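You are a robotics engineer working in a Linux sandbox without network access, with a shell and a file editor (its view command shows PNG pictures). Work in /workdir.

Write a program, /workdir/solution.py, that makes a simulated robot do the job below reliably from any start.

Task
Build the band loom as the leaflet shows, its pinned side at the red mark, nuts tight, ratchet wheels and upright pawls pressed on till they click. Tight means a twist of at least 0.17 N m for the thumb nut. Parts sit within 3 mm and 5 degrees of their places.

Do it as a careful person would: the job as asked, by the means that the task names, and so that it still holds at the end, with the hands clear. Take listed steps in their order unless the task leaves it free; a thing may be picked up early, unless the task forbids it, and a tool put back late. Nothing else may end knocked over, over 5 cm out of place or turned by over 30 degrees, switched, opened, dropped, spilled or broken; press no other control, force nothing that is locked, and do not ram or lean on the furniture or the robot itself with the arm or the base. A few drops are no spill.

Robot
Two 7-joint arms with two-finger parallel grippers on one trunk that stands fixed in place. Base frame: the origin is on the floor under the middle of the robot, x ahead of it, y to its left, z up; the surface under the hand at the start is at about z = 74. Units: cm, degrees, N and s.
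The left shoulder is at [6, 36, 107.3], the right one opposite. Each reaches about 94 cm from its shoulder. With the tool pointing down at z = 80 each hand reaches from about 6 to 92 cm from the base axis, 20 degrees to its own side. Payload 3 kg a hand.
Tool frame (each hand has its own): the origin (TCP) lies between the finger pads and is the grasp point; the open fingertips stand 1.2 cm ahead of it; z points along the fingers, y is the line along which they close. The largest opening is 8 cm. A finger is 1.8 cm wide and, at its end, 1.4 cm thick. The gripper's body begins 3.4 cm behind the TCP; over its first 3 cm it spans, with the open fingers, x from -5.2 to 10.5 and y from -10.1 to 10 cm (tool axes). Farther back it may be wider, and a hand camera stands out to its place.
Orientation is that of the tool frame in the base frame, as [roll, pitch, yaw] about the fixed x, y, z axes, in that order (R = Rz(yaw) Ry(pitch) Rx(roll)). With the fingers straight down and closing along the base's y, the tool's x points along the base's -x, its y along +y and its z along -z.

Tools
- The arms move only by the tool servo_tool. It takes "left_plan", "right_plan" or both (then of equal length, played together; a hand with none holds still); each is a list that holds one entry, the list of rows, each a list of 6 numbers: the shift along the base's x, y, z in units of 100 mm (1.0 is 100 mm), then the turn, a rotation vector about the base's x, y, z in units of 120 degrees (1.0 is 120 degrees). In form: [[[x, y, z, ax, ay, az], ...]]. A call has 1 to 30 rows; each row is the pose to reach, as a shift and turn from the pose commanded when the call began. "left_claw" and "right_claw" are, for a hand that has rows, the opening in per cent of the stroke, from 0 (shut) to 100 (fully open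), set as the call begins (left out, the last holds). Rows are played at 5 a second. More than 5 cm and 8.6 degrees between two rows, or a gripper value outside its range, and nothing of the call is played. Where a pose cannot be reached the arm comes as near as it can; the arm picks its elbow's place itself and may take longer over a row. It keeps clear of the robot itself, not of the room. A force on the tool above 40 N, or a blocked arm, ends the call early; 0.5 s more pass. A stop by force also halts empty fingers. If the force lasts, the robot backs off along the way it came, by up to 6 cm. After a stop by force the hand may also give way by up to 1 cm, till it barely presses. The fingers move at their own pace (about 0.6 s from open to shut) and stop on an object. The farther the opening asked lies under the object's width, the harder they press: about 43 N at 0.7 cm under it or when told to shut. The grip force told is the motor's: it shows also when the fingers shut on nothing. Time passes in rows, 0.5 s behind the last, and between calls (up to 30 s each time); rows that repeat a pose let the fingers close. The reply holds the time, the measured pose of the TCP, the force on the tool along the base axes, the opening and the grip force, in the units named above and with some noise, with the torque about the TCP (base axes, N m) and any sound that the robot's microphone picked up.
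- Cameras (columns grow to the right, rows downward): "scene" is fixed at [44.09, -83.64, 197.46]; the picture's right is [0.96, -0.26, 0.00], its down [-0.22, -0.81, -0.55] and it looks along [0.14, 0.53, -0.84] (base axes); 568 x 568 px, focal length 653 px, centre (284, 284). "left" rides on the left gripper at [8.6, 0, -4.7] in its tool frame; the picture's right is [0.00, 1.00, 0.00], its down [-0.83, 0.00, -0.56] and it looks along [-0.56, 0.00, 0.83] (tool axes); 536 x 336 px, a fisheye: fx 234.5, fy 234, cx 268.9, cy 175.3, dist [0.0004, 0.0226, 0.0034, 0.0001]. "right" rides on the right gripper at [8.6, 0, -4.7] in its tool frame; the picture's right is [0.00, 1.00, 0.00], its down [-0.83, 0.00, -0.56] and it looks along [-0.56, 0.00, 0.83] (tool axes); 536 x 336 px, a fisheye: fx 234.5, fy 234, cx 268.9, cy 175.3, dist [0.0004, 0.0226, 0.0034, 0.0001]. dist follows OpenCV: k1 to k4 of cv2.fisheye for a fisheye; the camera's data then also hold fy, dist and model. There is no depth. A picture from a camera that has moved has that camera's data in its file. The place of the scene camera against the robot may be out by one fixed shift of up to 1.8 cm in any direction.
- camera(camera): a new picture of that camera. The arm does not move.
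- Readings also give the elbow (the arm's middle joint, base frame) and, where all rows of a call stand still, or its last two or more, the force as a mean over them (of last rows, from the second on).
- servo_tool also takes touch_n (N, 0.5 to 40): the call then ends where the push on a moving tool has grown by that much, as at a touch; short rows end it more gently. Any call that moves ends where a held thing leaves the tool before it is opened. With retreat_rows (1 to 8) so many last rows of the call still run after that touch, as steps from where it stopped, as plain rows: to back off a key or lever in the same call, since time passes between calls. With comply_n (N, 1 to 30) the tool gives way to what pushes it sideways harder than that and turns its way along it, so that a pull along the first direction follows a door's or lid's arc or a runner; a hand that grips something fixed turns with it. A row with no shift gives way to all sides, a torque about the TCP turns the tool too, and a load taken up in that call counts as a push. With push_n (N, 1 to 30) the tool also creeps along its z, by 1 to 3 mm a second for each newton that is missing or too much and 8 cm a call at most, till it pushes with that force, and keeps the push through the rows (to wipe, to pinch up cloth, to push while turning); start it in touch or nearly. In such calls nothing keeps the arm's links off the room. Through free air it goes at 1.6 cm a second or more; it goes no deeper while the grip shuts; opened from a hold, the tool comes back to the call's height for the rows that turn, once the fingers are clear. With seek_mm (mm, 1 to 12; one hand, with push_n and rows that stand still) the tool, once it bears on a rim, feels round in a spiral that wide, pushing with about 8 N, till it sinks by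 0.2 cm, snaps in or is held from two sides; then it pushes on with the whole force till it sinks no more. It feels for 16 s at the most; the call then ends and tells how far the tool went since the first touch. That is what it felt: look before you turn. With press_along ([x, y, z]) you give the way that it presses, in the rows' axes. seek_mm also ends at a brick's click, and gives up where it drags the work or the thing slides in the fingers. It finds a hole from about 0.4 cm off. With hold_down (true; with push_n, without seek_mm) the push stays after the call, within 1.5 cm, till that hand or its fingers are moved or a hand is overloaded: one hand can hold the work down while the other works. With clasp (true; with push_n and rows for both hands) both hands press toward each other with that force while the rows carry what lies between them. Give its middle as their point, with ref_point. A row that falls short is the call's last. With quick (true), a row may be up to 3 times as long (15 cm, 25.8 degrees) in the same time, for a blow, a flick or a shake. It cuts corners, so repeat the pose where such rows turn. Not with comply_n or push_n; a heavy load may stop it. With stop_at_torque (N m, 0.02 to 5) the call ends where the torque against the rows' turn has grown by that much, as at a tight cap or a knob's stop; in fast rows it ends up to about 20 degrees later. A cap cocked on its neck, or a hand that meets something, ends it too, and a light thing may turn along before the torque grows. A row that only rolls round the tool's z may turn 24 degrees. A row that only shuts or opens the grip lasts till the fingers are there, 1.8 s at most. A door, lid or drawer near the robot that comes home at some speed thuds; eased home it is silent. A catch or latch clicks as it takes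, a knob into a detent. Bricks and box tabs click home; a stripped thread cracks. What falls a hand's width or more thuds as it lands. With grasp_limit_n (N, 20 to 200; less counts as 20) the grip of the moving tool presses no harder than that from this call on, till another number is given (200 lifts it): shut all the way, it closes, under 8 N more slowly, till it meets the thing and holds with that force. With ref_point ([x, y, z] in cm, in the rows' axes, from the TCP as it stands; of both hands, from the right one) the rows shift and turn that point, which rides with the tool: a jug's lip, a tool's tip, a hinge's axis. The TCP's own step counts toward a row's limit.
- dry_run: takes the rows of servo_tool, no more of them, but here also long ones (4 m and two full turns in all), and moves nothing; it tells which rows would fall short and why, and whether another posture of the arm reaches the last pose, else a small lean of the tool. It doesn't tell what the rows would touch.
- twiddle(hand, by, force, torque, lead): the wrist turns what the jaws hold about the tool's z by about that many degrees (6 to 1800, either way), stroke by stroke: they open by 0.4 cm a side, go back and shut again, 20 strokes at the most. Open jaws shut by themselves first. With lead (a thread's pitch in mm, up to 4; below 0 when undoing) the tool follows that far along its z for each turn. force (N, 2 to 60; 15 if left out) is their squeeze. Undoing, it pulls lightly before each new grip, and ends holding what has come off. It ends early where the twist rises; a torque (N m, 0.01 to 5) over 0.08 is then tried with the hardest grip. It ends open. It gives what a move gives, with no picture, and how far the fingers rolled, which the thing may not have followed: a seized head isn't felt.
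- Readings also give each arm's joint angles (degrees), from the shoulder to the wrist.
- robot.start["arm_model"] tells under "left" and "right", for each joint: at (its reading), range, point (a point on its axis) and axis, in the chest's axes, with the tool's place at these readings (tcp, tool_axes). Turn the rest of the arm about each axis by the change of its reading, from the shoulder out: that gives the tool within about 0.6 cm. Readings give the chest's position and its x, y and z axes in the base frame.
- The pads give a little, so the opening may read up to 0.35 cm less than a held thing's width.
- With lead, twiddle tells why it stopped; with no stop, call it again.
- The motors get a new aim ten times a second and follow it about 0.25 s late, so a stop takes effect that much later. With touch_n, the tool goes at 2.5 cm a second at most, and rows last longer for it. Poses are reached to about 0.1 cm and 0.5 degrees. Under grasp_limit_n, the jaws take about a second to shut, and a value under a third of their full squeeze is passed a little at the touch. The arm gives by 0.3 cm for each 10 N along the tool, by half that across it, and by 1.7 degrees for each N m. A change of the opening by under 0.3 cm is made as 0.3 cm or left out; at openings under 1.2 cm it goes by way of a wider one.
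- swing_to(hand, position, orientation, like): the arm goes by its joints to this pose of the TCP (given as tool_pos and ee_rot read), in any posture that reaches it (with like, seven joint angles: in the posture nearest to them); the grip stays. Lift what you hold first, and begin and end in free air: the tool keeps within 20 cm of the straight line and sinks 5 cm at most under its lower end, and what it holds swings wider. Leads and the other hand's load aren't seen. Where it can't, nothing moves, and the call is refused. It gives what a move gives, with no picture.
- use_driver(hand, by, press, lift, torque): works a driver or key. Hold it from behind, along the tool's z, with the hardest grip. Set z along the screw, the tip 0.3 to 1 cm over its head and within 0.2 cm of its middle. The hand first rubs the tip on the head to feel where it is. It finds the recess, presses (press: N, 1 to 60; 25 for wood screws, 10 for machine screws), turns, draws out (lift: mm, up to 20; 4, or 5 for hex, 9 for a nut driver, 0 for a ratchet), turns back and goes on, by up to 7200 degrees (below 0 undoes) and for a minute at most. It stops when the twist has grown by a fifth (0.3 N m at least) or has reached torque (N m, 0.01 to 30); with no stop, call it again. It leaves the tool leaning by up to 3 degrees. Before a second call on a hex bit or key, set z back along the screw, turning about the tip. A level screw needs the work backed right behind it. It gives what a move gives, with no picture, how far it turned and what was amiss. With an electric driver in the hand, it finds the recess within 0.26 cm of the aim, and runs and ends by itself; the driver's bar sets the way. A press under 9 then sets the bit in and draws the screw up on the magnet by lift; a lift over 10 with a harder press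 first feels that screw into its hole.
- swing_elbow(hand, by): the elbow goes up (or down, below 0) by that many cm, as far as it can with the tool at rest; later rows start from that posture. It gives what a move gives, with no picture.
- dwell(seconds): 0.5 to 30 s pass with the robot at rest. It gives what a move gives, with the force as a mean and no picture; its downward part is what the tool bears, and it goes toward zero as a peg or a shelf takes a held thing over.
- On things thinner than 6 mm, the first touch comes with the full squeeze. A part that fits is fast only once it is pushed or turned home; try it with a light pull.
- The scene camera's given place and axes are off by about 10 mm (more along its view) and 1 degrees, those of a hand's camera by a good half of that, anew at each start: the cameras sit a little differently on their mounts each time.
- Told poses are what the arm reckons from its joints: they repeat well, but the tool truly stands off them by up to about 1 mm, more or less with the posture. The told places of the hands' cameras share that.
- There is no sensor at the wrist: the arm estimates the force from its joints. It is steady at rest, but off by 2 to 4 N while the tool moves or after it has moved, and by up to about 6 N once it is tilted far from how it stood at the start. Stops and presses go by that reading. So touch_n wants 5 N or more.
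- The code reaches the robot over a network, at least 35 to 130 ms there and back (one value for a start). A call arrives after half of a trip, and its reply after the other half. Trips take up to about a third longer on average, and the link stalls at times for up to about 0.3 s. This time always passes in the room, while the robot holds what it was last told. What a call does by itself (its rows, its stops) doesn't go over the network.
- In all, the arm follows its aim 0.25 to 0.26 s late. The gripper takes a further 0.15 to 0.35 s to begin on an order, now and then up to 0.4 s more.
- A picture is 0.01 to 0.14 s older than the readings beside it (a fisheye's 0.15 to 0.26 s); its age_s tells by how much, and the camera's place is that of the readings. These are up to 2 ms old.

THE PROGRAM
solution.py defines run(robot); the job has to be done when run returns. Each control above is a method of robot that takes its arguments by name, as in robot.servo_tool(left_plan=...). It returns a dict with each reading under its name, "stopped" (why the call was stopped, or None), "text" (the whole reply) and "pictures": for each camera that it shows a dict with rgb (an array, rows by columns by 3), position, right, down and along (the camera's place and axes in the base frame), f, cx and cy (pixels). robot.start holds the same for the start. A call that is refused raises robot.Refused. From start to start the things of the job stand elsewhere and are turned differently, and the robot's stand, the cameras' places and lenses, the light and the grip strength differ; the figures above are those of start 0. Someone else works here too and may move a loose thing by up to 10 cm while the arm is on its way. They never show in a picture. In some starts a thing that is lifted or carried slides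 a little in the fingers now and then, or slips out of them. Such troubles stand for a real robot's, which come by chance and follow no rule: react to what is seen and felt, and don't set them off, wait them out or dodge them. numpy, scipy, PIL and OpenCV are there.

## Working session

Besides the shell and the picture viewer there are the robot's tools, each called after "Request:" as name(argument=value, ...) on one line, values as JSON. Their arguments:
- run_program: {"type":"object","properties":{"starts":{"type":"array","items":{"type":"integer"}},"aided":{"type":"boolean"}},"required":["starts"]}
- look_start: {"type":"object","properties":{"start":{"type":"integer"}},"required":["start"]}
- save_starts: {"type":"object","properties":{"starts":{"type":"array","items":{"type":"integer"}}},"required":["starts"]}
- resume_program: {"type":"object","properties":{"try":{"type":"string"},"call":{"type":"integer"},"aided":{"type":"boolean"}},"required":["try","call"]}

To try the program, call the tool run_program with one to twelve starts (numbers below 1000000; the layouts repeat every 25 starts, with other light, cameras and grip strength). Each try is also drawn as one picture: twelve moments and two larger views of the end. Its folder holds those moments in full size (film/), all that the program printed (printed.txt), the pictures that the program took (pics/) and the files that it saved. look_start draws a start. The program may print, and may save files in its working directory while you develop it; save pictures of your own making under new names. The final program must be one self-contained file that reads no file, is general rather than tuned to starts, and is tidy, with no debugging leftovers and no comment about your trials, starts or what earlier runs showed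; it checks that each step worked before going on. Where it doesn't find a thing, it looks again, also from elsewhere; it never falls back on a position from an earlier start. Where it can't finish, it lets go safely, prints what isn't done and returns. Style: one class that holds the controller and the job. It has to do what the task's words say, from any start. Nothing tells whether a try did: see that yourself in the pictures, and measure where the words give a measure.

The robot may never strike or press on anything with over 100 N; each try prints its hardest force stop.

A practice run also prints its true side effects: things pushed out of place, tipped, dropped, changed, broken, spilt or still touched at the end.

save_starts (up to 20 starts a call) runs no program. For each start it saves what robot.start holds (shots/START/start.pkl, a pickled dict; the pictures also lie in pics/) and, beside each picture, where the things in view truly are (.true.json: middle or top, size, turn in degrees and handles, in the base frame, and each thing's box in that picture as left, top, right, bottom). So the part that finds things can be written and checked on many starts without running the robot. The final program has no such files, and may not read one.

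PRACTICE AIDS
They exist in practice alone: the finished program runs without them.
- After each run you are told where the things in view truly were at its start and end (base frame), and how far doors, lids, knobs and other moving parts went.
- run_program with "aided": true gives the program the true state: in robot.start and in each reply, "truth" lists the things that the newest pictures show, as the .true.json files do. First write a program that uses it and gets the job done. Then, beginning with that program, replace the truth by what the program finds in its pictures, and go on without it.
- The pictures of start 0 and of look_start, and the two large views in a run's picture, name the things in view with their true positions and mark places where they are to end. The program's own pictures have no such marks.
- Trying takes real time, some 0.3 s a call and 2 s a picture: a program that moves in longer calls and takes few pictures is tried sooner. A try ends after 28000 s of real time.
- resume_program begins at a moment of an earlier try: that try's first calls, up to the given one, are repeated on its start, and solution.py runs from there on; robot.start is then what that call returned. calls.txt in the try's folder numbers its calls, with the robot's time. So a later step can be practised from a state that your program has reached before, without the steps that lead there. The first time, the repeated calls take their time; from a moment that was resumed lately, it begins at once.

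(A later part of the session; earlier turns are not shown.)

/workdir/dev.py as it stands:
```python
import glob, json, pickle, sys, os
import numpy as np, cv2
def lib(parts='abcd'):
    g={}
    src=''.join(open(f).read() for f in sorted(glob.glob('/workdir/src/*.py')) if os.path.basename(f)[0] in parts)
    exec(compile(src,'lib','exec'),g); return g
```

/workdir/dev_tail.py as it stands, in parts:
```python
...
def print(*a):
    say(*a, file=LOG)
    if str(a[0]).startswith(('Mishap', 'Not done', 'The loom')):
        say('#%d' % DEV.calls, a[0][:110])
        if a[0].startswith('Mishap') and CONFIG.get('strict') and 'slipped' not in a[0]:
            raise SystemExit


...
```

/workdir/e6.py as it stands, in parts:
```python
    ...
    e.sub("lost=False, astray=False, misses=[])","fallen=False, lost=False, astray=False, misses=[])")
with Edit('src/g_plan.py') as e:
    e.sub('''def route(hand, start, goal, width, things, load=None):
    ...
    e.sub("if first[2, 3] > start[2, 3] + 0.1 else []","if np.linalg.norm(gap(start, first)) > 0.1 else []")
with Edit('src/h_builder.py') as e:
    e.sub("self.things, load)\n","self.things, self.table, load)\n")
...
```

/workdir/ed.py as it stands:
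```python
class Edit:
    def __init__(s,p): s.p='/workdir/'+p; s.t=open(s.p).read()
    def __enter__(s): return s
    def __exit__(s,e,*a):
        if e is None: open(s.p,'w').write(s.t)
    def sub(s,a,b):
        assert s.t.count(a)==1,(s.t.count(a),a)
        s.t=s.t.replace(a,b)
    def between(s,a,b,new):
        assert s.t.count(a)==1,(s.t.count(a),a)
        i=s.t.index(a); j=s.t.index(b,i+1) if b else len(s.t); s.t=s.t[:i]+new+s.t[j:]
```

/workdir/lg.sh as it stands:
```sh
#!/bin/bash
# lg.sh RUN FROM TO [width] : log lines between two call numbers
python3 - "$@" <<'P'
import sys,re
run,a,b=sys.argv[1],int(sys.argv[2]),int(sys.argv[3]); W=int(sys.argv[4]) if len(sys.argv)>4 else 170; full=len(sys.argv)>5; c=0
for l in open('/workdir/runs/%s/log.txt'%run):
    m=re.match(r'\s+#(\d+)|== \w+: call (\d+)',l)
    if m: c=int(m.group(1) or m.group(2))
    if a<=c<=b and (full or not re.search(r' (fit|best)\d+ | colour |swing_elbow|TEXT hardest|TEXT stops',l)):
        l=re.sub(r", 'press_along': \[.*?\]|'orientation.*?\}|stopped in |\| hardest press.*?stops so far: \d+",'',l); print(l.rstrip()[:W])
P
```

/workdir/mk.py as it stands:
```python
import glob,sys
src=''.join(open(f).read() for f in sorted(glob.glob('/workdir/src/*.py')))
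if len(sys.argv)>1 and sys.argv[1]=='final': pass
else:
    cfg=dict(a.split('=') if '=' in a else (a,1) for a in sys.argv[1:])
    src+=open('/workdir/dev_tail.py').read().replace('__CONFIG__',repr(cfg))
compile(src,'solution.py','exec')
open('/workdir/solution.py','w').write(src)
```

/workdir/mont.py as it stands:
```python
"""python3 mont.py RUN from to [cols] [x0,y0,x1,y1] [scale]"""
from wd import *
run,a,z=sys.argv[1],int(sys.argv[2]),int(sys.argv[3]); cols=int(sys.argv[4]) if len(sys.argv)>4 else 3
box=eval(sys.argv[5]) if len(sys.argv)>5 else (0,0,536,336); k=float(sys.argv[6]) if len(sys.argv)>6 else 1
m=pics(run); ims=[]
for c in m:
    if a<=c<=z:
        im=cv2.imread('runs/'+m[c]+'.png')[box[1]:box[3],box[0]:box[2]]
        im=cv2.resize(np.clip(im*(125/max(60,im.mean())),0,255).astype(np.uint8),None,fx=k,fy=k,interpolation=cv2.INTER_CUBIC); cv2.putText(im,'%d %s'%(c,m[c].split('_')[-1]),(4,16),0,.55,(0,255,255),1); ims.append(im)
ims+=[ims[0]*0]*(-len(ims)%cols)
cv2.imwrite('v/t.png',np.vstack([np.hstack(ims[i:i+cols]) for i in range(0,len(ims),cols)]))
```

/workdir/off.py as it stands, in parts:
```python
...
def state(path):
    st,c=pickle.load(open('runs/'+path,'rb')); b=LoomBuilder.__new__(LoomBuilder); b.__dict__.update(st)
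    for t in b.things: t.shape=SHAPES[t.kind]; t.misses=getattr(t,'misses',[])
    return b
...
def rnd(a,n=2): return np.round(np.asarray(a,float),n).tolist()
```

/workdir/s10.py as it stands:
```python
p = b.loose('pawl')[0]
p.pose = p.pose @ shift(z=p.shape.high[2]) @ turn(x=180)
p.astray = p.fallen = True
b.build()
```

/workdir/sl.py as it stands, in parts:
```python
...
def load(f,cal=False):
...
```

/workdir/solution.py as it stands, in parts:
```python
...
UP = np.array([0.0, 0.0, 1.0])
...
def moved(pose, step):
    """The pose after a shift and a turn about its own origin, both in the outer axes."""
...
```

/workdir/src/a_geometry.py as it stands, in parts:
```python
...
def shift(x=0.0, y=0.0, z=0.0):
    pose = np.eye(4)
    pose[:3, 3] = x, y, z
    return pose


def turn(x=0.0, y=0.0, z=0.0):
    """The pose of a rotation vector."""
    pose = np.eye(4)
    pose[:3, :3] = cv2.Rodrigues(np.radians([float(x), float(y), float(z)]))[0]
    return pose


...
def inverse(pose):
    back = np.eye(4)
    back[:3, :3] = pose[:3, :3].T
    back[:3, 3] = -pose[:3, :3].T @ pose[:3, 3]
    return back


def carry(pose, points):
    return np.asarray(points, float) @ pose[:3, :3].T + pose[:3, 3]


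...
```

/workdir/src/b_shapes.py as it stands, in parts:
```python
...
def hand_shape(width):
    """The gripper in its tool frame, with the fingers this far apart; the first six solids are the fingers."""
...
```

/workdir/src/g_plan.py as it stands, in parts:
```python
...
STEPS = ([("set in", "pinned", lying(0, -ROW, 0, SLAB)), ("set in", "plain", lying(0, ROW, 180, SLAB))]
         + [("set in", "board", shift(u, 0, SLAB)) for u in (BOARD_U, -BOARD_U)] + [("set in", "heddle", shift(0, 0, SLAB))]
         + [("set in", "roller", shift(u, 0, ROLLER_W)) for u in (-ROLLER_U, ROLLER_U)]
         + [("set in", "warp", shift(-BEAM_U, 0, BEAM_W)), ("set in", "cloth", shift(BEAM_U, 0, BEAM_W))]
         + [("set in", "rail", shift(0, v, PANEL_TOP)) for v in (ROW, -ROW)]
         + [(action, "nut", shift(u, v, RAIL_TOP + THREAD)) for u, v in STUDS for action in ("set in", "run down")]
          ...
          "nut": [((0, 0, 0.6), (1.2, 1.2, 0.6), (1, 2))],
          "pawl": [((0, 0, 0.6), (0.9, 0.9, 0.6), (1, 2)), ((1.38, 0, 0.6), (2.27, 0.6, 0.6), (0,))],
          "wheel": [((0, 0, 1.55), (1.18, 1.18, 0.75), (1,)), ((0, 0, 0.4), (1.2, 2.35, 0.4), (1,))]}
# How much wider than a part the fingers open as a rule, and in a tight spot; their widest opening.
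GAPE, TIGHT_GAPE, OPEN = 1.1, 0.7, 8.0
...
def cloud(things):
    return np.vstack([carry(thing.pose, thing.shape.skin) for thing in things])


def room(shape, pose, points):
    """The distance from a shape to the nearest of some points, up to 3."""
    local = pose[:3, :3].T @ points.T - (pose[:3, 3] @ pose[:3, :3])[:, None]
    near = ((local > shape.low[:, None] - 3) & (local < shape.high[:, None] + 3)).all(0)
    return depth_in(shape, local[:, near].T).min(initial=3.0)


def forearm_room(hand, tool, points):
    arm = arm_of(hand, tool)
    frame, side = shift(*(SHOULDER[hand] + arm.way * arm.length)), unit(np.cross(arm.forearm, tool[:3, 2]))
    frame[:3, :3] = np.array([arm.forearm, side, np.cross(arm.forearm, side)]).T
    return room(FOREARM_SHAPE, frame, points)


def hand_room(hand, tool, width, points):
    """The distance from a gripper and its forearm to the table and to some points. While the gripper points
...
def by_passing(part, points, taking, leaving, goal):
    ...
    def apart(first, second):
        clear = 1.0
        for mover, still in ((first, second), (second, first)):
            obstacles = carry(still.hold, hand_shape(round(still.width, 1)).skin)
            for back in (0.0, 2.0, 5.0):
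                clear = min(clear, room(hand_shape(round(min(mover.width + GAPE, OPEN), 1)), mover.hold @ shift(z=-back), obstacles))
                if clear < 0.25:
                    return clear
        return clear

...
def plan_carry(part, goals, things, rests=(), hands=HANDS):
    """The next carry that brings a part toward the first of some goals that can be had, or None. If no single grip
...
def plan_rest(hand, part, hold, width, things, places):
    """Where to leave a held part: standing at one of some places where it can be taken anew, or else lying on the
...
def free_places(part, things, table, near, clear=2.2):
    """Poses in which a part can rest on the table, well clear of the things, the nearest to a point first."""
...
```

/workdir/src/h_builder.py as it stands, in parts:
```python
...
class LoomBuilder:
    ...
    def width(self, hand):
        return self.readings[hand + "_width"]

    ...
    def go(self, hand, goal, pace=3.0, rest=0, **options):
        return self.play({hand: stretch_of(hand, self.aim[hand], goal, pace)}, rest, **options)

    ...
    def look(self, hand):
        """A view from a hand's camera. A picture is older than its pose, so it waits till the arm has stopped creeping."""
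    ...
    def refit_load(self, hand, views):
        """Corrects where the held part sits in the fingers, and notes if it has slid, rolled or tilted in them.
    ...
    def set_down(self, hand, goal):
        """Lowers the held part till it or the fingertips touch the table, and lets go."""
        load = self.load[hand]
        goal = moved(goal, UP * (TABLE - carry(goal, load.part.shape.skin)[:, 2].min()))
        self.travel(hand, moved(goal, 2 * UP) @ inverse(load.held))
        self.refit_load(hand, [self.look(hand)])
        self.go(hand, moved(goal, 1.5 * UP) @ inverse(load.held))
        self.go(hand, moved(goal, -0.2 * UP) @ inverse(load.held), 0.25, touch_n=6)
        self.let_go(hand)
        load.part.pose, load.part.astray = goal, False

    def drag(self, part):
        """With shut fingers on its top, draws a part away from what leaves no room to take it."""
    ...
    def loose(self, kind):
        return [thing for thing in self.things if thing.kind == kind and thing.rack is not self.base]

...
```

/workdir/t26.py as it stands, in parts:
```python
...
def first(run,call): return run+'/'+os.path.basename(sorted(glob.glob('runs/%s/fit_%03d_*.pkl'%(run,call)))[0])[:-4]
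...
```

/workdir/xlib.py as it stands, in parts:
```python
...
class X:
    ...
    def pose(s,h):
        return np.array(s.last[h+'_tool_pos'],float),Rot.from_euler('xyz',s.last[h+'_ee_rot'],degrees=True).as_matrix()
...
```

Request:
resume_program(try="050_start402", call=945)

```text
start 402: the program ran to its end; ended at 1955 s after 37 calls; force stops 6, the hardest at 51 N; side effects: none; picture: runs/052_start402/film.png
truly, at the start (base frame, cm): loom base middle [72.7, -9.1, 80.5], turned -84.0 degrees; pinned side panel middle [67.7, 12.7, 79.3], turned -4.0 degrees; plain side panel middle [68.2, 19.2, 79.3], turned 176.0 degrees; end board middle [75.7, 38.5, 76.9], turned -107.0 degrees; end board middle [74.3, 34.0, 76.9], turned -107.0 degrees; rigid heddle middle [72.9, 29.2, 82.2], turned -107.0 degrees; warp beam middle [73.0, -35.3, 76.9], turned -97.0 degrees; guide roller middle [72.1, -47.3, 76.9], turned -97.0 degrees; top rail middle [55.0, -7.9, 74.6], turned -88.0 degrees; cloth beam middle [72.2, -41.2, 76.9], turned -97.0 degrees; guide roller middle [71.5, -52.2, 76.9], turned -97.0 degrees; top rail middle [60.3, -9.5, 74.6], turned -87.0 degrees; ratchet wheel middle [88.0, -34.6, 75.1], turned 158.0 degrees; pawl middle [58.5, 26.3, 74.6], turned -98.0 degrees; ratchet wheel middle [88.8, -50.3, 75.1], turned -13.0 degrees; pawl middle [63.2, 32.1, 74.6], turned 61.0 degrees
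truly, at the end (base frame, cm): loom base middle [59.9, -7.7, 80.5], turned -90.0 degrees; pinned side panel middle [54.6, -7.7, 79.5], turned -90.0 degrees; plain side panel middle [64.6, -7.6, 79.5], turned 91.0 degrees; end board middle [59.8, 4.6, 78.5], turned 91.0 degrees; end board middle [60.0, -19.8, 78.5], turned 90.0 degrees; rigid heddle middle [59.9, -7.6, 83.8], turned -89.0 degrees; warp beam middle [59.2, 2.1, 83.7], turned -89.0 degrees; guide roller middle [60.0, -12.4, 83.9], turned -89.0 degrees; top rail middle [55.1, -7.7, 85.1], turned -90.0 degrees; cloth beam middle [59.2, -17.4, 83.7], turned -90.0 degrees; guide roller middle [59.9, -2.9, 83.9], turned 91.0 degrees; top rail middle [64.6, -7.7, 85.1], turned -90.0 degrees; ratchet wheel middle [53.1, 2.1, 83.7], turned -89.0 degrees; pawl middle [60.9, -0.4, 76.6], turned -130.0 degrees; ratchet wheel middle [53.1, -17.4, 83.7], turned 90.0 degrees; pawl middle [63.2, 32.1, 74.6], turned 61.0 degrees
#975 Mishap: the right hand was stopped on its way: stopped in row 3 (right hand): the force on the tool passed its
#976 Mishap: the right hand was stopped on its way: stopped in row 3 (right hand): the force on the tool passed its
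#977 Mishap: the right hand was stopped on its way: stopped in row 3 (right hand): the force on the tool passed its
#978 Mishap: the right hand was stopped on its way: stopped in row 3 (left hand): the force on the tool passed its 
#979 Mishap: the right hand was stopped on its way: stopped in row 5 (right hand): the force on the tool passed its
#980 Mishap: the pawl slipped from the fingers.
#981 Mishap: the left hand fell short.
#982 Not done: press on pawl, press on pawl.
```

```bash
cd /workdir; ./lg.sh 052_start402 945 985 210; cat runs/052_start402/calls.txt | tail -12
```

```text
== 27: call 945 t=1883 cpu=2
   step press on pawl
   pick pawl right at [58.5, 26.0, 75.6] z[0.03, 0.24, -0.97] w4.5 cost 4.0 -> [60.7, -0.5, 99.8]
   #953 lined up in 1: miss [-0.02, -0.02, -0.02, -0.16, 0.12, -0.35] aim [0.0, 0.0, 0.0]
   #955 closed True w4.46 grip 28 off [0.01, -0.01, 0.03] q[39, 72, 16, 54, -9, 42, -33]
   TAKE OVER pawl [60.71, -0.47, 99.83] rpy [83.0, -0.0, -178.1]
   #961 held pawl [0.02, 0.0, -0.05, -0.0, 0.19, 0.22] share 0.97
   #968 lined up in 2: miss [-0.1, -0.01, 0.03, -0.21, -0.06, -0.07] aim [-0.29, -0.02, -0.01]
   #970 closed True w1.88 grip 27 off [0.04, 0.02, -0.04] q[15, 22, 2, 117, 100, 71, -51]
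   #972 servo_tool {} stop=row 5 (right hand): the force on the tool passed its limit  r p[58.34, -3.34, 100.7] F[-0.7, 0.9, -3.9] w5.64
   #972 TEXT heard: thud | stops so far: 1, the hardest at 47 N | row 5 (right hand): the force on the tool passed its limit at 47 N (the readings are from after the stop) (hand on the other arm); the commanded
   #975 servo_tool {} stop=row 3 (right hand): the force on the tool passed its limit  r p[58.34, -3.69, 102.94] F[0.5, 0.8, -3.8] w5.68
Mishap: the right hand was stopped on its way: row 3 (right hand): the force on the tool passed its limit at 43 N (the readings are from after the stop) (hand on the other arm); the commanded pose is now the me
== rec975: call 975 t=1939 cpu=4
   #976 servo_tool {} stop=row 3 (right hand): the force on the tool passed its limit  r p[58.34, -3.95, 105.14] F[0.8, 0.9, -6.2] w5.68
Mishap: the right hand was stopped on its way: row 3 (right hand): the force on the tool passed its limit at 42 N (the readings are from after the stop) (hand on the other arm); the commanded pose is now the me
== rec976: call 976 t=1940 cpu=4
   #977 servo_tool {} stop=row 3 (right hand): the force on the tool passed its limit  r p[58.33, -4.22, 107.27] F[-0.5, 1.2, -4.6] w5.68
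Mishap: the right hand was stopped on its way: row 3 (right hand): the force on the tool passed its limit at 43 N (the readings are from after the stop) (hand on the other arm); the commanded pose is now the me
== rec977: call 977 t=1941 cpu=4
   #978 servo_tool {} stop=row 3 (left hand): the force on the tool passed its limit a r p[58.35, -4.39, 109.22] F[1.3, -0.3, -5.2] w5.68
Mishap: the right hand was stopped on its way: row 3 (left hand): the force on the tool passed its limit at 44 N (the readings are from after the stop) (hand on the other arm); the commanded pose is now the mea
== rec978: call 978 t=1942 cpu=5
   #979 servo_tool {} stop=row 5 (right hand): the force on the tool passed its limit  r p[56.92, -6.58, 110.55] F[-6.2, -1.8, -6.8] w6.88
Mishap: the right hand was stopped on its way: row 5 (right hand): the force on the tool passed its limit at 51 N (the readings are from after the stop) (hand on the other arm); the commanded pose is now the me
== rec979: call 979 t=1943 cpu=5
   LOST pawl at [59.3, -5.8, 110.0] from [57.1, 26.6, 75.2]
Mishap: the pawl slipped from the fingers.
Mishap: the left hand fell short.
Not done: press on pawl, press on pawl.
== end: call 982 t=1955 cpu=5
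971 1933.8 s servo_tool
972 1935.3 s servo_tool
973 1936.5 s swing_elbow
974 1937.6 s swing_elbow
975 1938.7 s servo_tool
976 1939.7 s servo_tool
977 1940.7 s servo_tool
978 1941.8 s servo_tool
979 1943.3 s servo_tool
980 1948.8 s servo_tool
981 1952.8 s servo_tool
982 1955.0 s servo_tool
```

View /workdir/runs/052_start402/film.png

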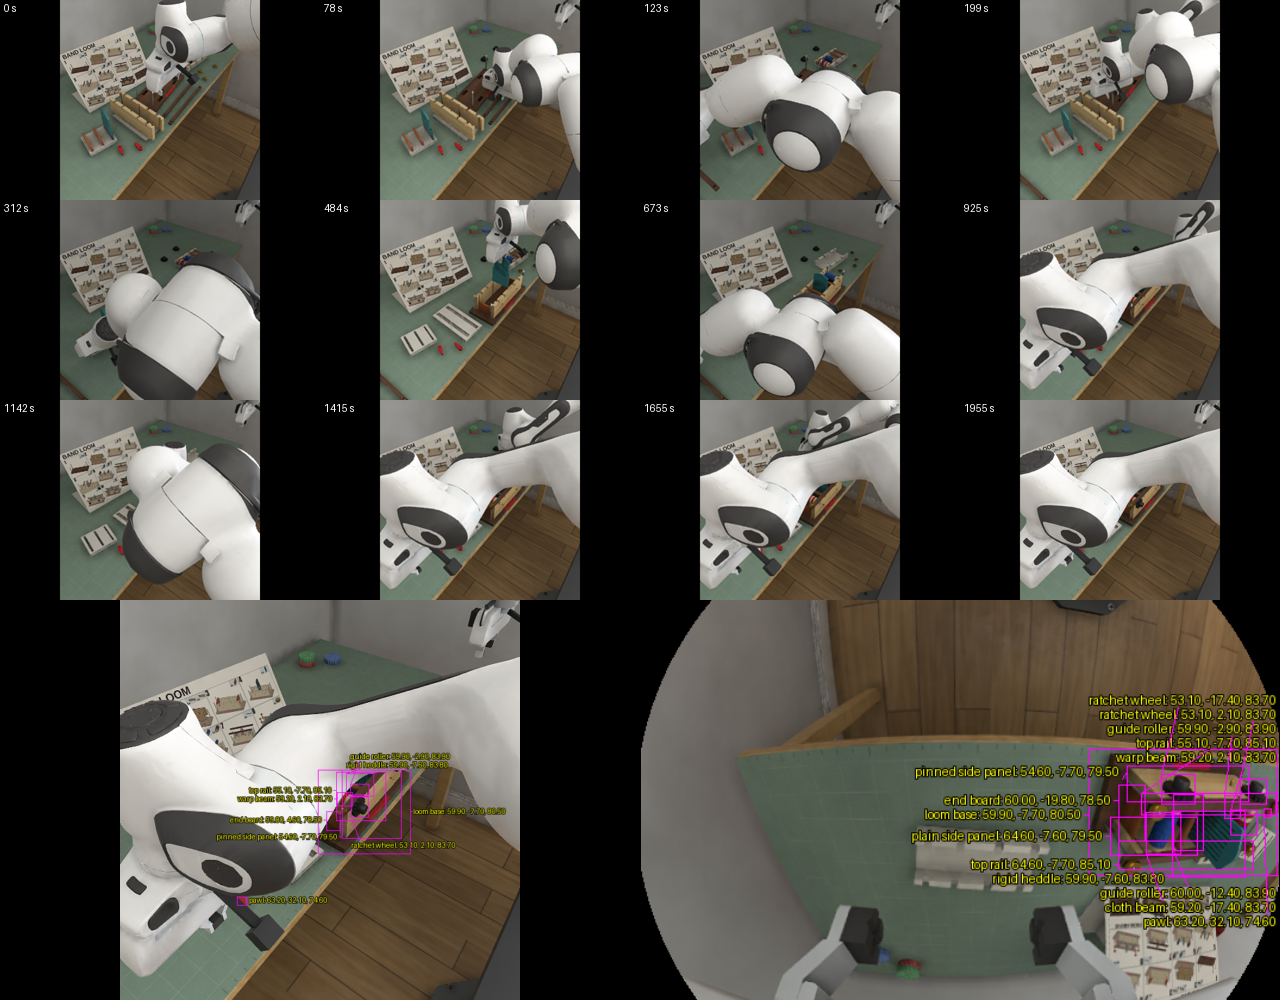

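```bash
cd /workdir && cat > t39.py <<'E'
from off import *
import time
b=state('050_start402/ck_27.pkl')
for kind in ('pawl','wheel'):
    if kind=='wheel': b=state('050_start402/ck_25.pkl')
    p=b.loose(kind)[0]
    p.pose=p.pose@shift(z=p.shape.high[2])@turn(x=180)
    for pos in (None,(73,-6)):
        if pos: p.pose[:2,3]=pos
        t=time.time()
        near=np.array([b.base.pose[0,3]+8,b.base.pose[1,3]/2])
        plan=plan_carry(p,[b.base.pose@STEPS[27 if kind=='pawl' else 25][2]],b.things,free_places(p,b.things,b.table,near))
        if not plan or not plan.first: print(kind,pos,'plan',plan is not None); continue
        f,k=plan.first.take,plan.take
        shut=min(room(hand_shape(round(a.width,1)),a.hold,carry(c.hold,hand_shape(round(c.width,1)).skin)) for a,c in ((f,k),(k,f)))
        print(kind,pos,'%.0fs'%(time.time()-t),f.hand,f.width,rnd(f.hold[:3,3]),rnd(f.hold[:3,2]),'->',k.hand,k.width,rnd(k.hold[:3,3]),rnd(k.hold[:3,2]),'shut gap',rnd(shut),'goal',rnd(plan.goal[:3,3]))
E
python3 t39.py; grep -n "def hand_shape" -A14 src/b_shapes.py; grep -n '"pawl"' src/b_shapes.py | head -3; grep -n "def pawl_shape" -A12 src/b_shapes.py
```

```text
pawl None 1s right 4.54 [1.38, 0.22, -0.38] [0.0, -0.24, 0.97] -> left 1.8 [0.0, -0.0, 1.4] [-0.0, 0.0, -1.0] shut gap -0.03 goal [72.0, -3.0, 74.0]
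pawl (73, -6) plan False
wheel None 3s right 4.7 [-0.46, -0.19, -0.88] [0.42, 0.17, 0.89] -> left 2.4 [0.0, 0.0, 2.15] [-0.0, -0.0, -1.0] shut gap 1.04 goal [53.71, 1.87, 83.78]
wheel (73, -6) 4s right 4.7 [0.2, 0.08, -0.78] [-0.22, -0.09, 0.97] -> left 2.4 [0.0, 0.0, 2.15] [0.0, 0.0, -1.0] shut gap 1.03 goal [53.71, 1.87, 83.78]
233:def hand_shape(width):
234-    """The gripper in its tool frame, with the fingers this far apart; the first six solids are the fingers."""
235-    solids = []
236-    for side in (-1, 1):
237-        inner = side * width / 2
238-        solids += [block(0.9, (inner, inner + side * 1.45), (-0.7, 1.2), "hand"),
239-                   block(1.0, (inner + side * 0.6, inner + side * 2.2), (-2.0, -0.7), "hand"),
240-                   block(1.1, (inner + side * 0.6, inner + side * 2.7), (-3.4, -2.0), "hand")]
241-    solids += [block(2.0, 10.1, (-4.6, -3.4), "hand"), block(2.5, 10.3, (-6.5, -4.6), "hand"),
242-               block(3.2, 10.3, (-11.5, -6.5), "hand"), block((-5.3, -2.0), 1.7, (-8.4, -4.3), "hand"),
243-               block((7.2, 11.2), 1.7, (-8.4, -4.4), "hand"), block((2.5, 7.2), 0.8, (-10.0, -6.5), "hand"),
244-               block(4.6, (-4.6, 9.6), (-17.0, -11.5), "hand"), block(5.5, 5.5, (-27.0, -17.0), "hand", 2)]
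245-    return make_shape(solids, plain=range(len(solids)))
246-
247-
223:            "wheel": wheel_shape(), "pawl": pawl_shape(), "cradle": cradle_shape(),
191:def pawl_shape():
192-    wide, narrow, length = 0.9, 0.45, 3.2
193-    slope = np.degrees(np.arcsin((wide - narrow) / length))
194-    solids = [block(around(length * s, wide + (narrow - wide) * s), wide + (narrow - wide) * s, (0, 1.2), "red", 2)
195-              for s in np.linspace(0, 1, 8)]
196-    extra = []
197-    for w, side in ((0, -1), (1.2, 1)):
198-        extra += [rim(np.array([0, 0, w]), wide, 2, side, 0.12, arc=(90 - slope, 270 + slope)),
199-                  rim(np.array([length, 0, w]), narrow, 2, side, 0.12, arc=(slope - 90, 90 - slope)),
200-                  rim(np.array([0, 0, w]), 0.25, 2, side, 0.12, -1)]
201-        for s in (-1, 1):
202-            out = np.array([np.sin(np.radians(slope)), s * np.cos(np.radians(slope)), 0])
203-            extra.append(line((0, 0, w) + wide * out, (length, 0, w) + narrow * out, out, (0, 0, side), 0.12))
```

```bash
cd /workdir && cat > e7.py <<'E'
from ed import Edit
with Edit('src/g_plan.py') as e:
    e.sub('''            for back in (0.0, 2.0, 5.0):
                clear = min(clear, room(hand_shape(round(min(mover.width + GAPE, OPEN), 1)), mover.hold @ shift(z=-back), obstacles))''',
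'''            for gape, back in ((0.0, 0.0), (GAPE, 0.0), (GAPE, 2.0), (GAPE, 5.0)):
                clear = min(clear, room(hand_shape(round(min(mover.width + gape, OPEN), 1)), mover.hold @ shift(z=-back), obstacles))''')
    e.sub('''          "pawl": [((0, 0, 0.6), (0.9, 0.9, 0.6), (1, 2)), ((1.38, 0, 0.6), (2.27, 0.6, 0.6), (0,))],
''','''          "pawl": [((0.4, 0, 0.6), (1.3, 0.9, 0.6), (1, 2)), ((2.4, 0, 0.6), (1.25, 0.68, 0.6), (1,)),
                   ((1.38, 0, 0.6), (2.27, 0.6, 0.6), (0,))],
''')
E
python3 e7.py; python3 t39.py; python3 mk.py from=050_start402/ck_27.pkl until=28 script=s10.py
```

```text
pawl None 1s left 1.36 [2.4, -0.0, -0.2] [0.0, 0.0, 1.0] -> right 1.8 [-0.5, 0.0, 1.64] [-0.17, 0.0, -0.98] shut gap 1.18 goal [54.24, -0.91, 80.56]
pawl (73, -6) 1s right 1.36 [2.4, 0.0, -0.2] [-0.0, 0.0, 1.0] -> left 1.8 [-0.5, 0.0, 1.64] [-0.17, 0.0, -0.98] shut gap 1.18 goal [54.24, -0.91, 80.56]
wheel None 3s right 4.7 [-0.46, -0.19, -0.88] [0.42, 0.17, 0.89] -> left 2.4 [0.0, 0.0, 2.15] [-0.0, -0.0, -1.0] shut gap 1.04 goal [53.71, 1.87, 83.78]
wheel (73, -6) 4s right 4.7 [0.2, 0.08, -0.78] [-0.22, -0.09, 0.97] -> left 2.4 [0.0, 0.0, 2.15] [0.0, 0.0, -1.0] shut gap 1.03 goal [53.71, 1.87, 83.78]
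```

Request:
resume_program(try="050_start402", call=945)

```text
start 402: the program ran to its end; ended at 2139 s after 109 calls; force stops 0; side effects: none; picture: runs/053_start402/film.png
truly, at the start (base frame, cm): loom base middle [72.7, -9.1, 80.5], turned -84.0 degrees; pinned side panel middle [67.7, 12.7, 79.3], turned -4.0 degrees; plain side panel middle [68.2, 19.2, 79.3], turned 176.0 degrees; end board middle [75.7, 38.5, 76.9], turned -107.0 degrees; end board middle [74.3, 34.0, 76.9], turned -107.0 degrees; rigid heddle middle [72.9, 29.2, 82.2], turned -107.0 degrees; warp beam middle [73.0, -35.3, 76.9], turned -97.0 degrees; guide roller middle [72.1, -47.3, 76.9], turned -97.0 degrees; top rail middle [55.0, -7.9, 74.6], turned -88.0 degrees; cloth beam middle [72.2, -41.2, 76.9], turned -97.0 degrees; guide roller middle [71.5, -52.2, 76.9], turned -97.0 degrees; top rail middle [60.3, -9.5, 74.6], turned -87.0 degrees; ratchet wheel middle [88.0, -34.6, 75.1], turned 158.0 degrees; pawl middle [58.5, 26.3, 74.6], turned -98.0 degrees; ratchet wheel middle [88.8, -50.3, 75.1], turned -13.0 degrees; pawl middle [63.2, 32.1, 74.6], turned 61.0 degrees
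truly, at the end (base frame, cm): loom base middle [58.7, -7.7, 80.5], turned -94.0 degrees; pinned side panel middle [53.4, -7.4, 79.5], turned -94.0 degrees; plain side panel middle [63.5, -8.0, 79.5], turned 86.0 degrees; end board middle [59.5, 4.5, 78.5], turned 86.0 degrees; end board middle [58.0, -19.9, 78.5], turned 86.0 degrees; rigid heddle middle [58.8, -7.7, 83.8], turned -93.0 degrees; warp beam middle [58.8, 2.1, 83.7], turned -94.0 degrees; guide roller middle [58.5, -12.5, 83.9], turned -93.0 degrees; top rail middle [54.0, -7.5, 85.1], turned -94.0 degrees; cloth beam middle [57.5, -17.4, 83.7], turned -94.0 degrees; guide roller middle [59.1, -3.0, 83.9], turned 86.0 degrees; top rail middle [63.5, -8.1, 85.1], turned -94.0 degrees; ratchet wheel middle [52.7, 2.4, 83.7], turned -94.0 degrees; ratchet wheel middle [51.4, -17.0, 83.7], turned 86.0 degrees; pawl middle [53.0, -0.5, 81.9], turned -94.0 degrees; thumb nut middle [54.9, 7.6, 86.3], turned -79.0 degrees
#990 Mishap: the pawl has not clicked.
```

```bash
cd /workdir; ./lg.sh 053_start402 945 1100 190 | grep -v "swing_to\|lined"
```

```text
== 27: call 945 t=1883 cpu=0
   step press on pawl
   pick pawl left at [59.5, 26.1, 75.4] z[0.0, 0.0, -1.0] w1.4 cost 3.1 -> [60.0, 0.8, 103.1]
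   #953 closed True w1.22 grip 27 off [0.07, 0.05, -0.01] q[8, 33, 1, 125, -3, 20, 4]
   TAKE OVER pawl [60.0, 0.8, 103.12] rpy [-180.0, -85.0, -90.0]
   #957 held pawl [-0.03, 0.07, -0.03, 0.01, -0.16, -1.99] share 0.97
   #965 closed True w1.72 grip 27 off [-0.02, 0.0, 0.03] q[11, 21, 6, 116, 98, 73, 41]
   #980 closed True w1.44 grip 27 off [0.03, 0.06, -0.05] q[-2, 50, 44, 89, -39, 56, -35]
   #982 held pawl [-0.01, 0.04, -0.04, -0.01, -0.22, 0.19] share 0.86
   #990 held pawl [0.26, -0.22, 0.94, 5.53, 1.27, 29.29] SLID share 0.92
Mishap: the pawl has not clicked.
== rec990: call 990 t=1973 cpu=19
   #1002 held pawl [-0.1, 0.18, -1.26, -5.31, -1.9, -28.79] SLID share 0.85
   #1004 servo_tool {'touch_n': 6} stop=row 5 (right hand): the force on the tool changed by as muc r p[71.03, -7.95, 76.49] F[1.6, 2.4, -1.0] w1.72
   FIND AGAIN base
   found base moved [-1.1, 0.1, 0.0, -0.1, 0.0, -3.6]
== 27: call 1012 t=2056 cpu=42
   step press on pawl
   pick pawl left at [64.9, 31.1, 75.5] z[-0.0, -0.0, -1.0] w1.8 cost 0.8 -> [53.5, -0.5, 80.5]
   #1021 closed True w1.72 grip 27 off [0.07, -0.02, -0.05] q[-2, 38, 6, 115, -8, 26, -18]
   #1033 closed True w1.44 grip 27 off [0.02, -0.03, 0.06] q[26, 36, 4, 97, -3, 46, -54]
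   #1035 held pawl [0.05, 0.03, -0.07, -0.02, -0.06, -0.73] share 0.96
   #1037 servo_tool {'touch_n': 7} stop=row 8 (left hand): the force on the tool changed by as much l p[51.84, -0.54, 79.84] F[-1.3, -2.8, -1.4] w1.72
   #1038 TEXT heard: snap
   seated pawl off [-0.01, 0.04, -0.12, -0.1, 0.11, 0.12]
   #1046 sits pawl True
== 28: call 1054 t=2138 cpu=47
```

View /workdir/runs/053_start402/film.png

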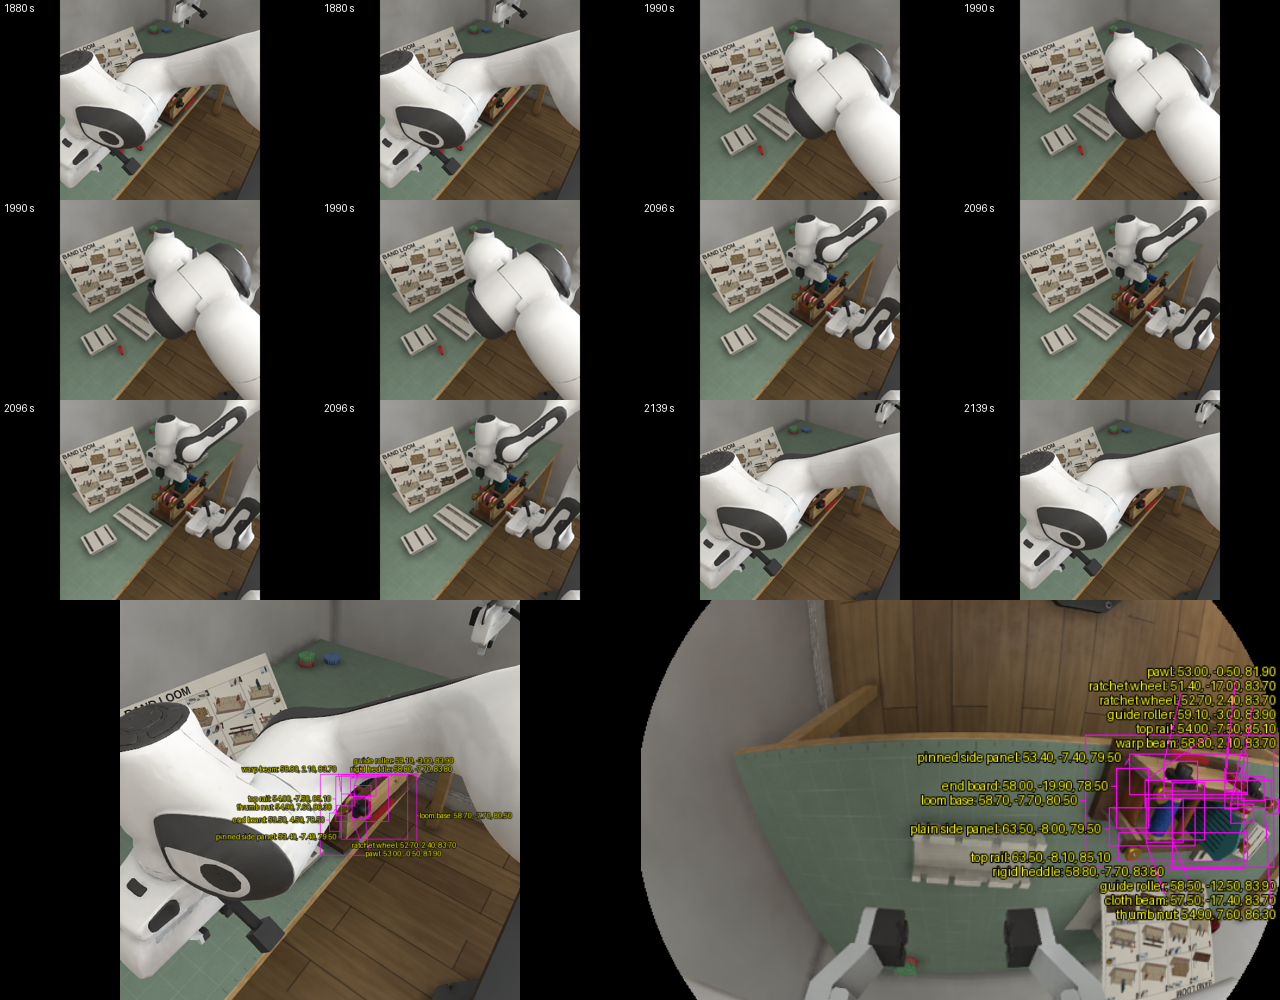

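```bash
cd /workdir && ./lg.sh 053_start402 965 1012 200 full | grep -v "colour\|lined" | cut -c1-200; python3 mont.py 053_start402 982 1012 2; cat > t40.py <<'E'
from off import *
b=state('053_start402/ck_rec990.pkl')
hand='right'
part, hold = b.load[hand].part, inverse(b.load[hand].held)
places = list(islice(free_places(part, b.things, b.table, b.base.pose[:2, 3] + (10, 0), 3.5), 200))
rest = plan_rest(hand, part, hold, b.width(hand), b.things, places)
t=rest@hold; pts=cloud([x for x in b.things if x is not part])
print(rnd(rest[:3]),rnd(t[:3]),hand_room(hand,t,1.7,pts),forearm_room(hand,t,pts),room(hand_shape(1.7),t,pts))
E
python3 t40.py
```

```text
   #965 closed True w1.72 grip 27 off [-0.02, 0.0, 0.03] q[11, 21, 6, 116, 98, 73, 41]
   #968 swing_elbow {'hand': 'left', 'by': 20} stop=- l p[60.34, 14.72, 106.78] F[1.3, -0.3, 0.7] w2.42
   #971 swing_to {'hand': 'right', 'position': [74.0, -14.0, 104.0],  stop=- r p[74.02, -14.02, 104.0] F[-0.2, -6.1, -0.7] w1.72
   #975 best2 of 1 (base) share 0.77 n860 step [-0.01, -0.08, -0.02, 0.03, 0.03, -0.06]
   #980 closed True w1.44 grip 27 off [0.03, 0.06, -0.05] q[-2, 50, 44, 89, -39, 56, -35]
   #982 held pawl [-0.01, 0.04, -0.04, -0.01, -0.22, 0.19] share 0.86
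   #982 fit3 base share 0.79 n467 step [-0.05, 0.0, -0.05, 0.0, -0.01, -0.06]
   #990 held pawl [0.26, -0.22, 0.94, 5.53, 1.27, 29.29] SLID share 0.92
Mishap: the pawl has not clicked.
== rec990: call 990 t=1973 cpu=19
   #995 swing_elbow {'hand': 'left', 'by': 20} stop=- l p[64.59, -1.2, 95.94] F[0.5, -2.6, 0.8] w2.64
   #998 swing_to {'hand': 'right', 'position': [72.0, -30.0, 105.0],  stop=- r p[72.05, -30.01, 104.96] F[0.2, 2.4, -0.4] w1.72
   #1002 held pawl [-0.1, 0.18, -1.26, -5.31, -1.9, -28.79] SLID share 0.85
   #1004 servo_tool {'touch_n': 6} stop=row 5 (right hand): the force on the tool changed by as muc r p[71.03, -7.95, 76.49] F[1.6, 2.4, -1.0] w1.72
   #1007 swing_elbow {'hand': 'right', 'by': 20} stop=- r p[71.54, -8.5, 80.9] F[1.1, 0.9, -1.7] w2.92
   #1008 swing_elbow {'hand': 'right', 'by': 20} stop=- r p[71.55, -8.49, 80.91] F[0.7, 1.6, -1.6] w2.92
   FIND AGAIN base
   #1012 best4 of 1 (base) share 0.78 n1055 step [-1.15, 0.05, 0.0, -0.11, 0.03, -3.63]
   found base moved [-1.1, 0.1, 0.0, -0.1, 0.0, -3.6]
== 27: call 1012 t=2056 cpu=42
   step press on pawl
   pick pawl left at [64.9, 31.1, 75.5] z[-0.0, -0.0, -1.0] w1.8 cost 0.8 -> [53.5, -0.5, 80.5]
[[0.71, -0.71, -0.0, 71.18], [-0.71, -0.71, -0.0, -8.18], [0.0, 0.0, -1.0, 75.2]] [[0.95, -0.26, -0.19, 70.75], [-0.25, -0.97, 0.05, -8.01], [-0.2, -0.0, -0.98, 76.57]] 0.8590176653192764 3.0 0.8590176653192764Traceback (most recent call last):
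  File "/workdir/mont.py", line 10, in <module>
    ims+=[ims[0]*0]*(-len(ims)%cols)
          ~~~^^^
IndexError: list index out of range
```

View /workdir/v/t.png

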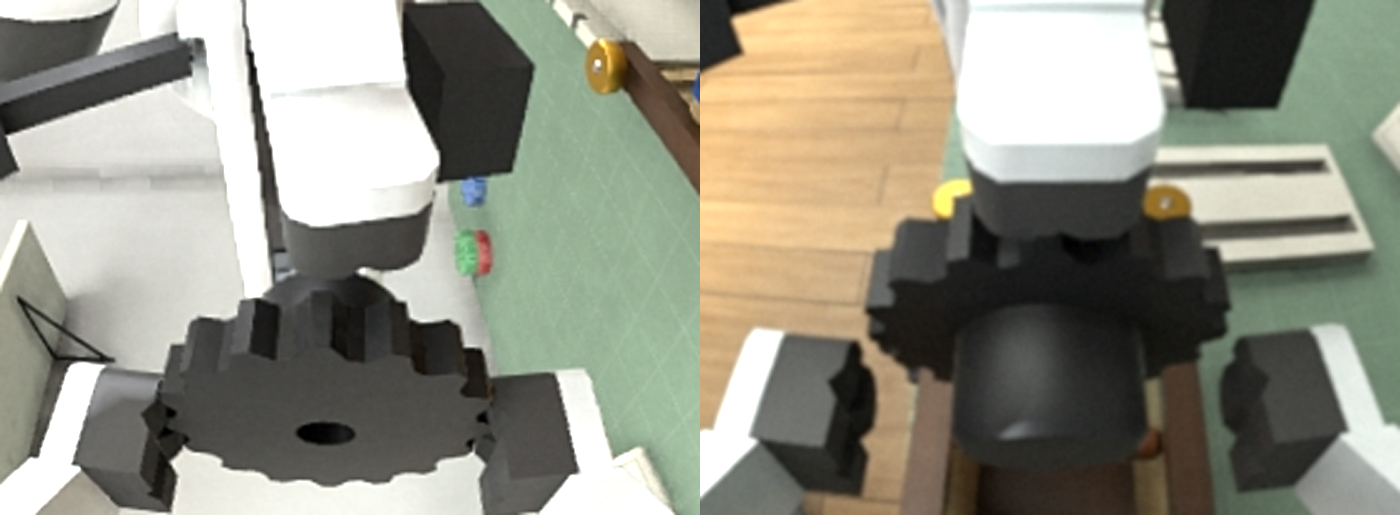

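```bash
cd /workdir && cat > e8.py <<'E'
from ed import Edit
with Edit('src/h_builder.py') as e:
    e.sub('''        self.refit_load(hand, [self.look(hand)])
        self.go(hand, moved(goal, 1.5 * UP) @ inverse(load.held))
        self.go(hand, moved(goal, -0.2 * UP) @ inverse(load.held), 0.25, touch_n=6)
''','''        self.refit_load(hand, [self.look(hand)])
        over, others = moved(goal, 1.5 * UP) @ inverse(load.held), cloud([thing for thing in self.things if thing is not load.part])
        if load.slid and hand_room(hand, over, self.width(hand), others) < 0.1:
            raise RuntimeError("the %s has slid in the fingers" % load.part.kind)
        self.go(hand, over)
        self.go(hand, moved(over, -1.7 * UP), 0.25, touch_n=6)
''')
E
python3 e8.py; (timeout 400 python3 fake.py 13 > v/fk1.txt 2>&1 & timeout 400 python3 fake.py 9 > v/fk2.txt 2>&1; wait); cut -c1-600 v/fk1.txt v/fk2.txt; python3 mk.py; grep -n "^CONFIG" solution.py; df -h /workdir | tail -1
```

```text
13 68s  rai:L0>(72,60) rai:L0>(75,54) slide(60,-9,-90) pin:L0 pla:L0 boa:L33>(78,-6) boa:R0 boa:L33>(78,-6) boa:R0 hed:L0 rol:R0 rol:R0 war:R0 clo:R0 rai:L0 rai:L0 nut:R0 nut:R0 nut:R0 nut:R0 whe:R10 whe:R18 paw:L0 paw:L15>(75,0) paw:L0
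9 217s  rai:L0>(78,69) rai:R0>(78,-48) nut:R0>(63,-57) slide(65,5,-90) pin:L0 pla:L0 boa:L33>(63,30) boa:L0 boa:L35>(81,15) boa:L0 hed:L0 rol:R30=PASS>(81,12) rol:L0 rol:R0 war:R10 clo:R0 rai:L0 rai:R0 nut:L10>(78,15) nut:L0 nut:R0 nut:R0 nut:R0 whe:R18 whe:R18 paw:L0 paw:L0
2112:CONFIG = {}
/dev/vda        252G   12G   70G  15% /
```

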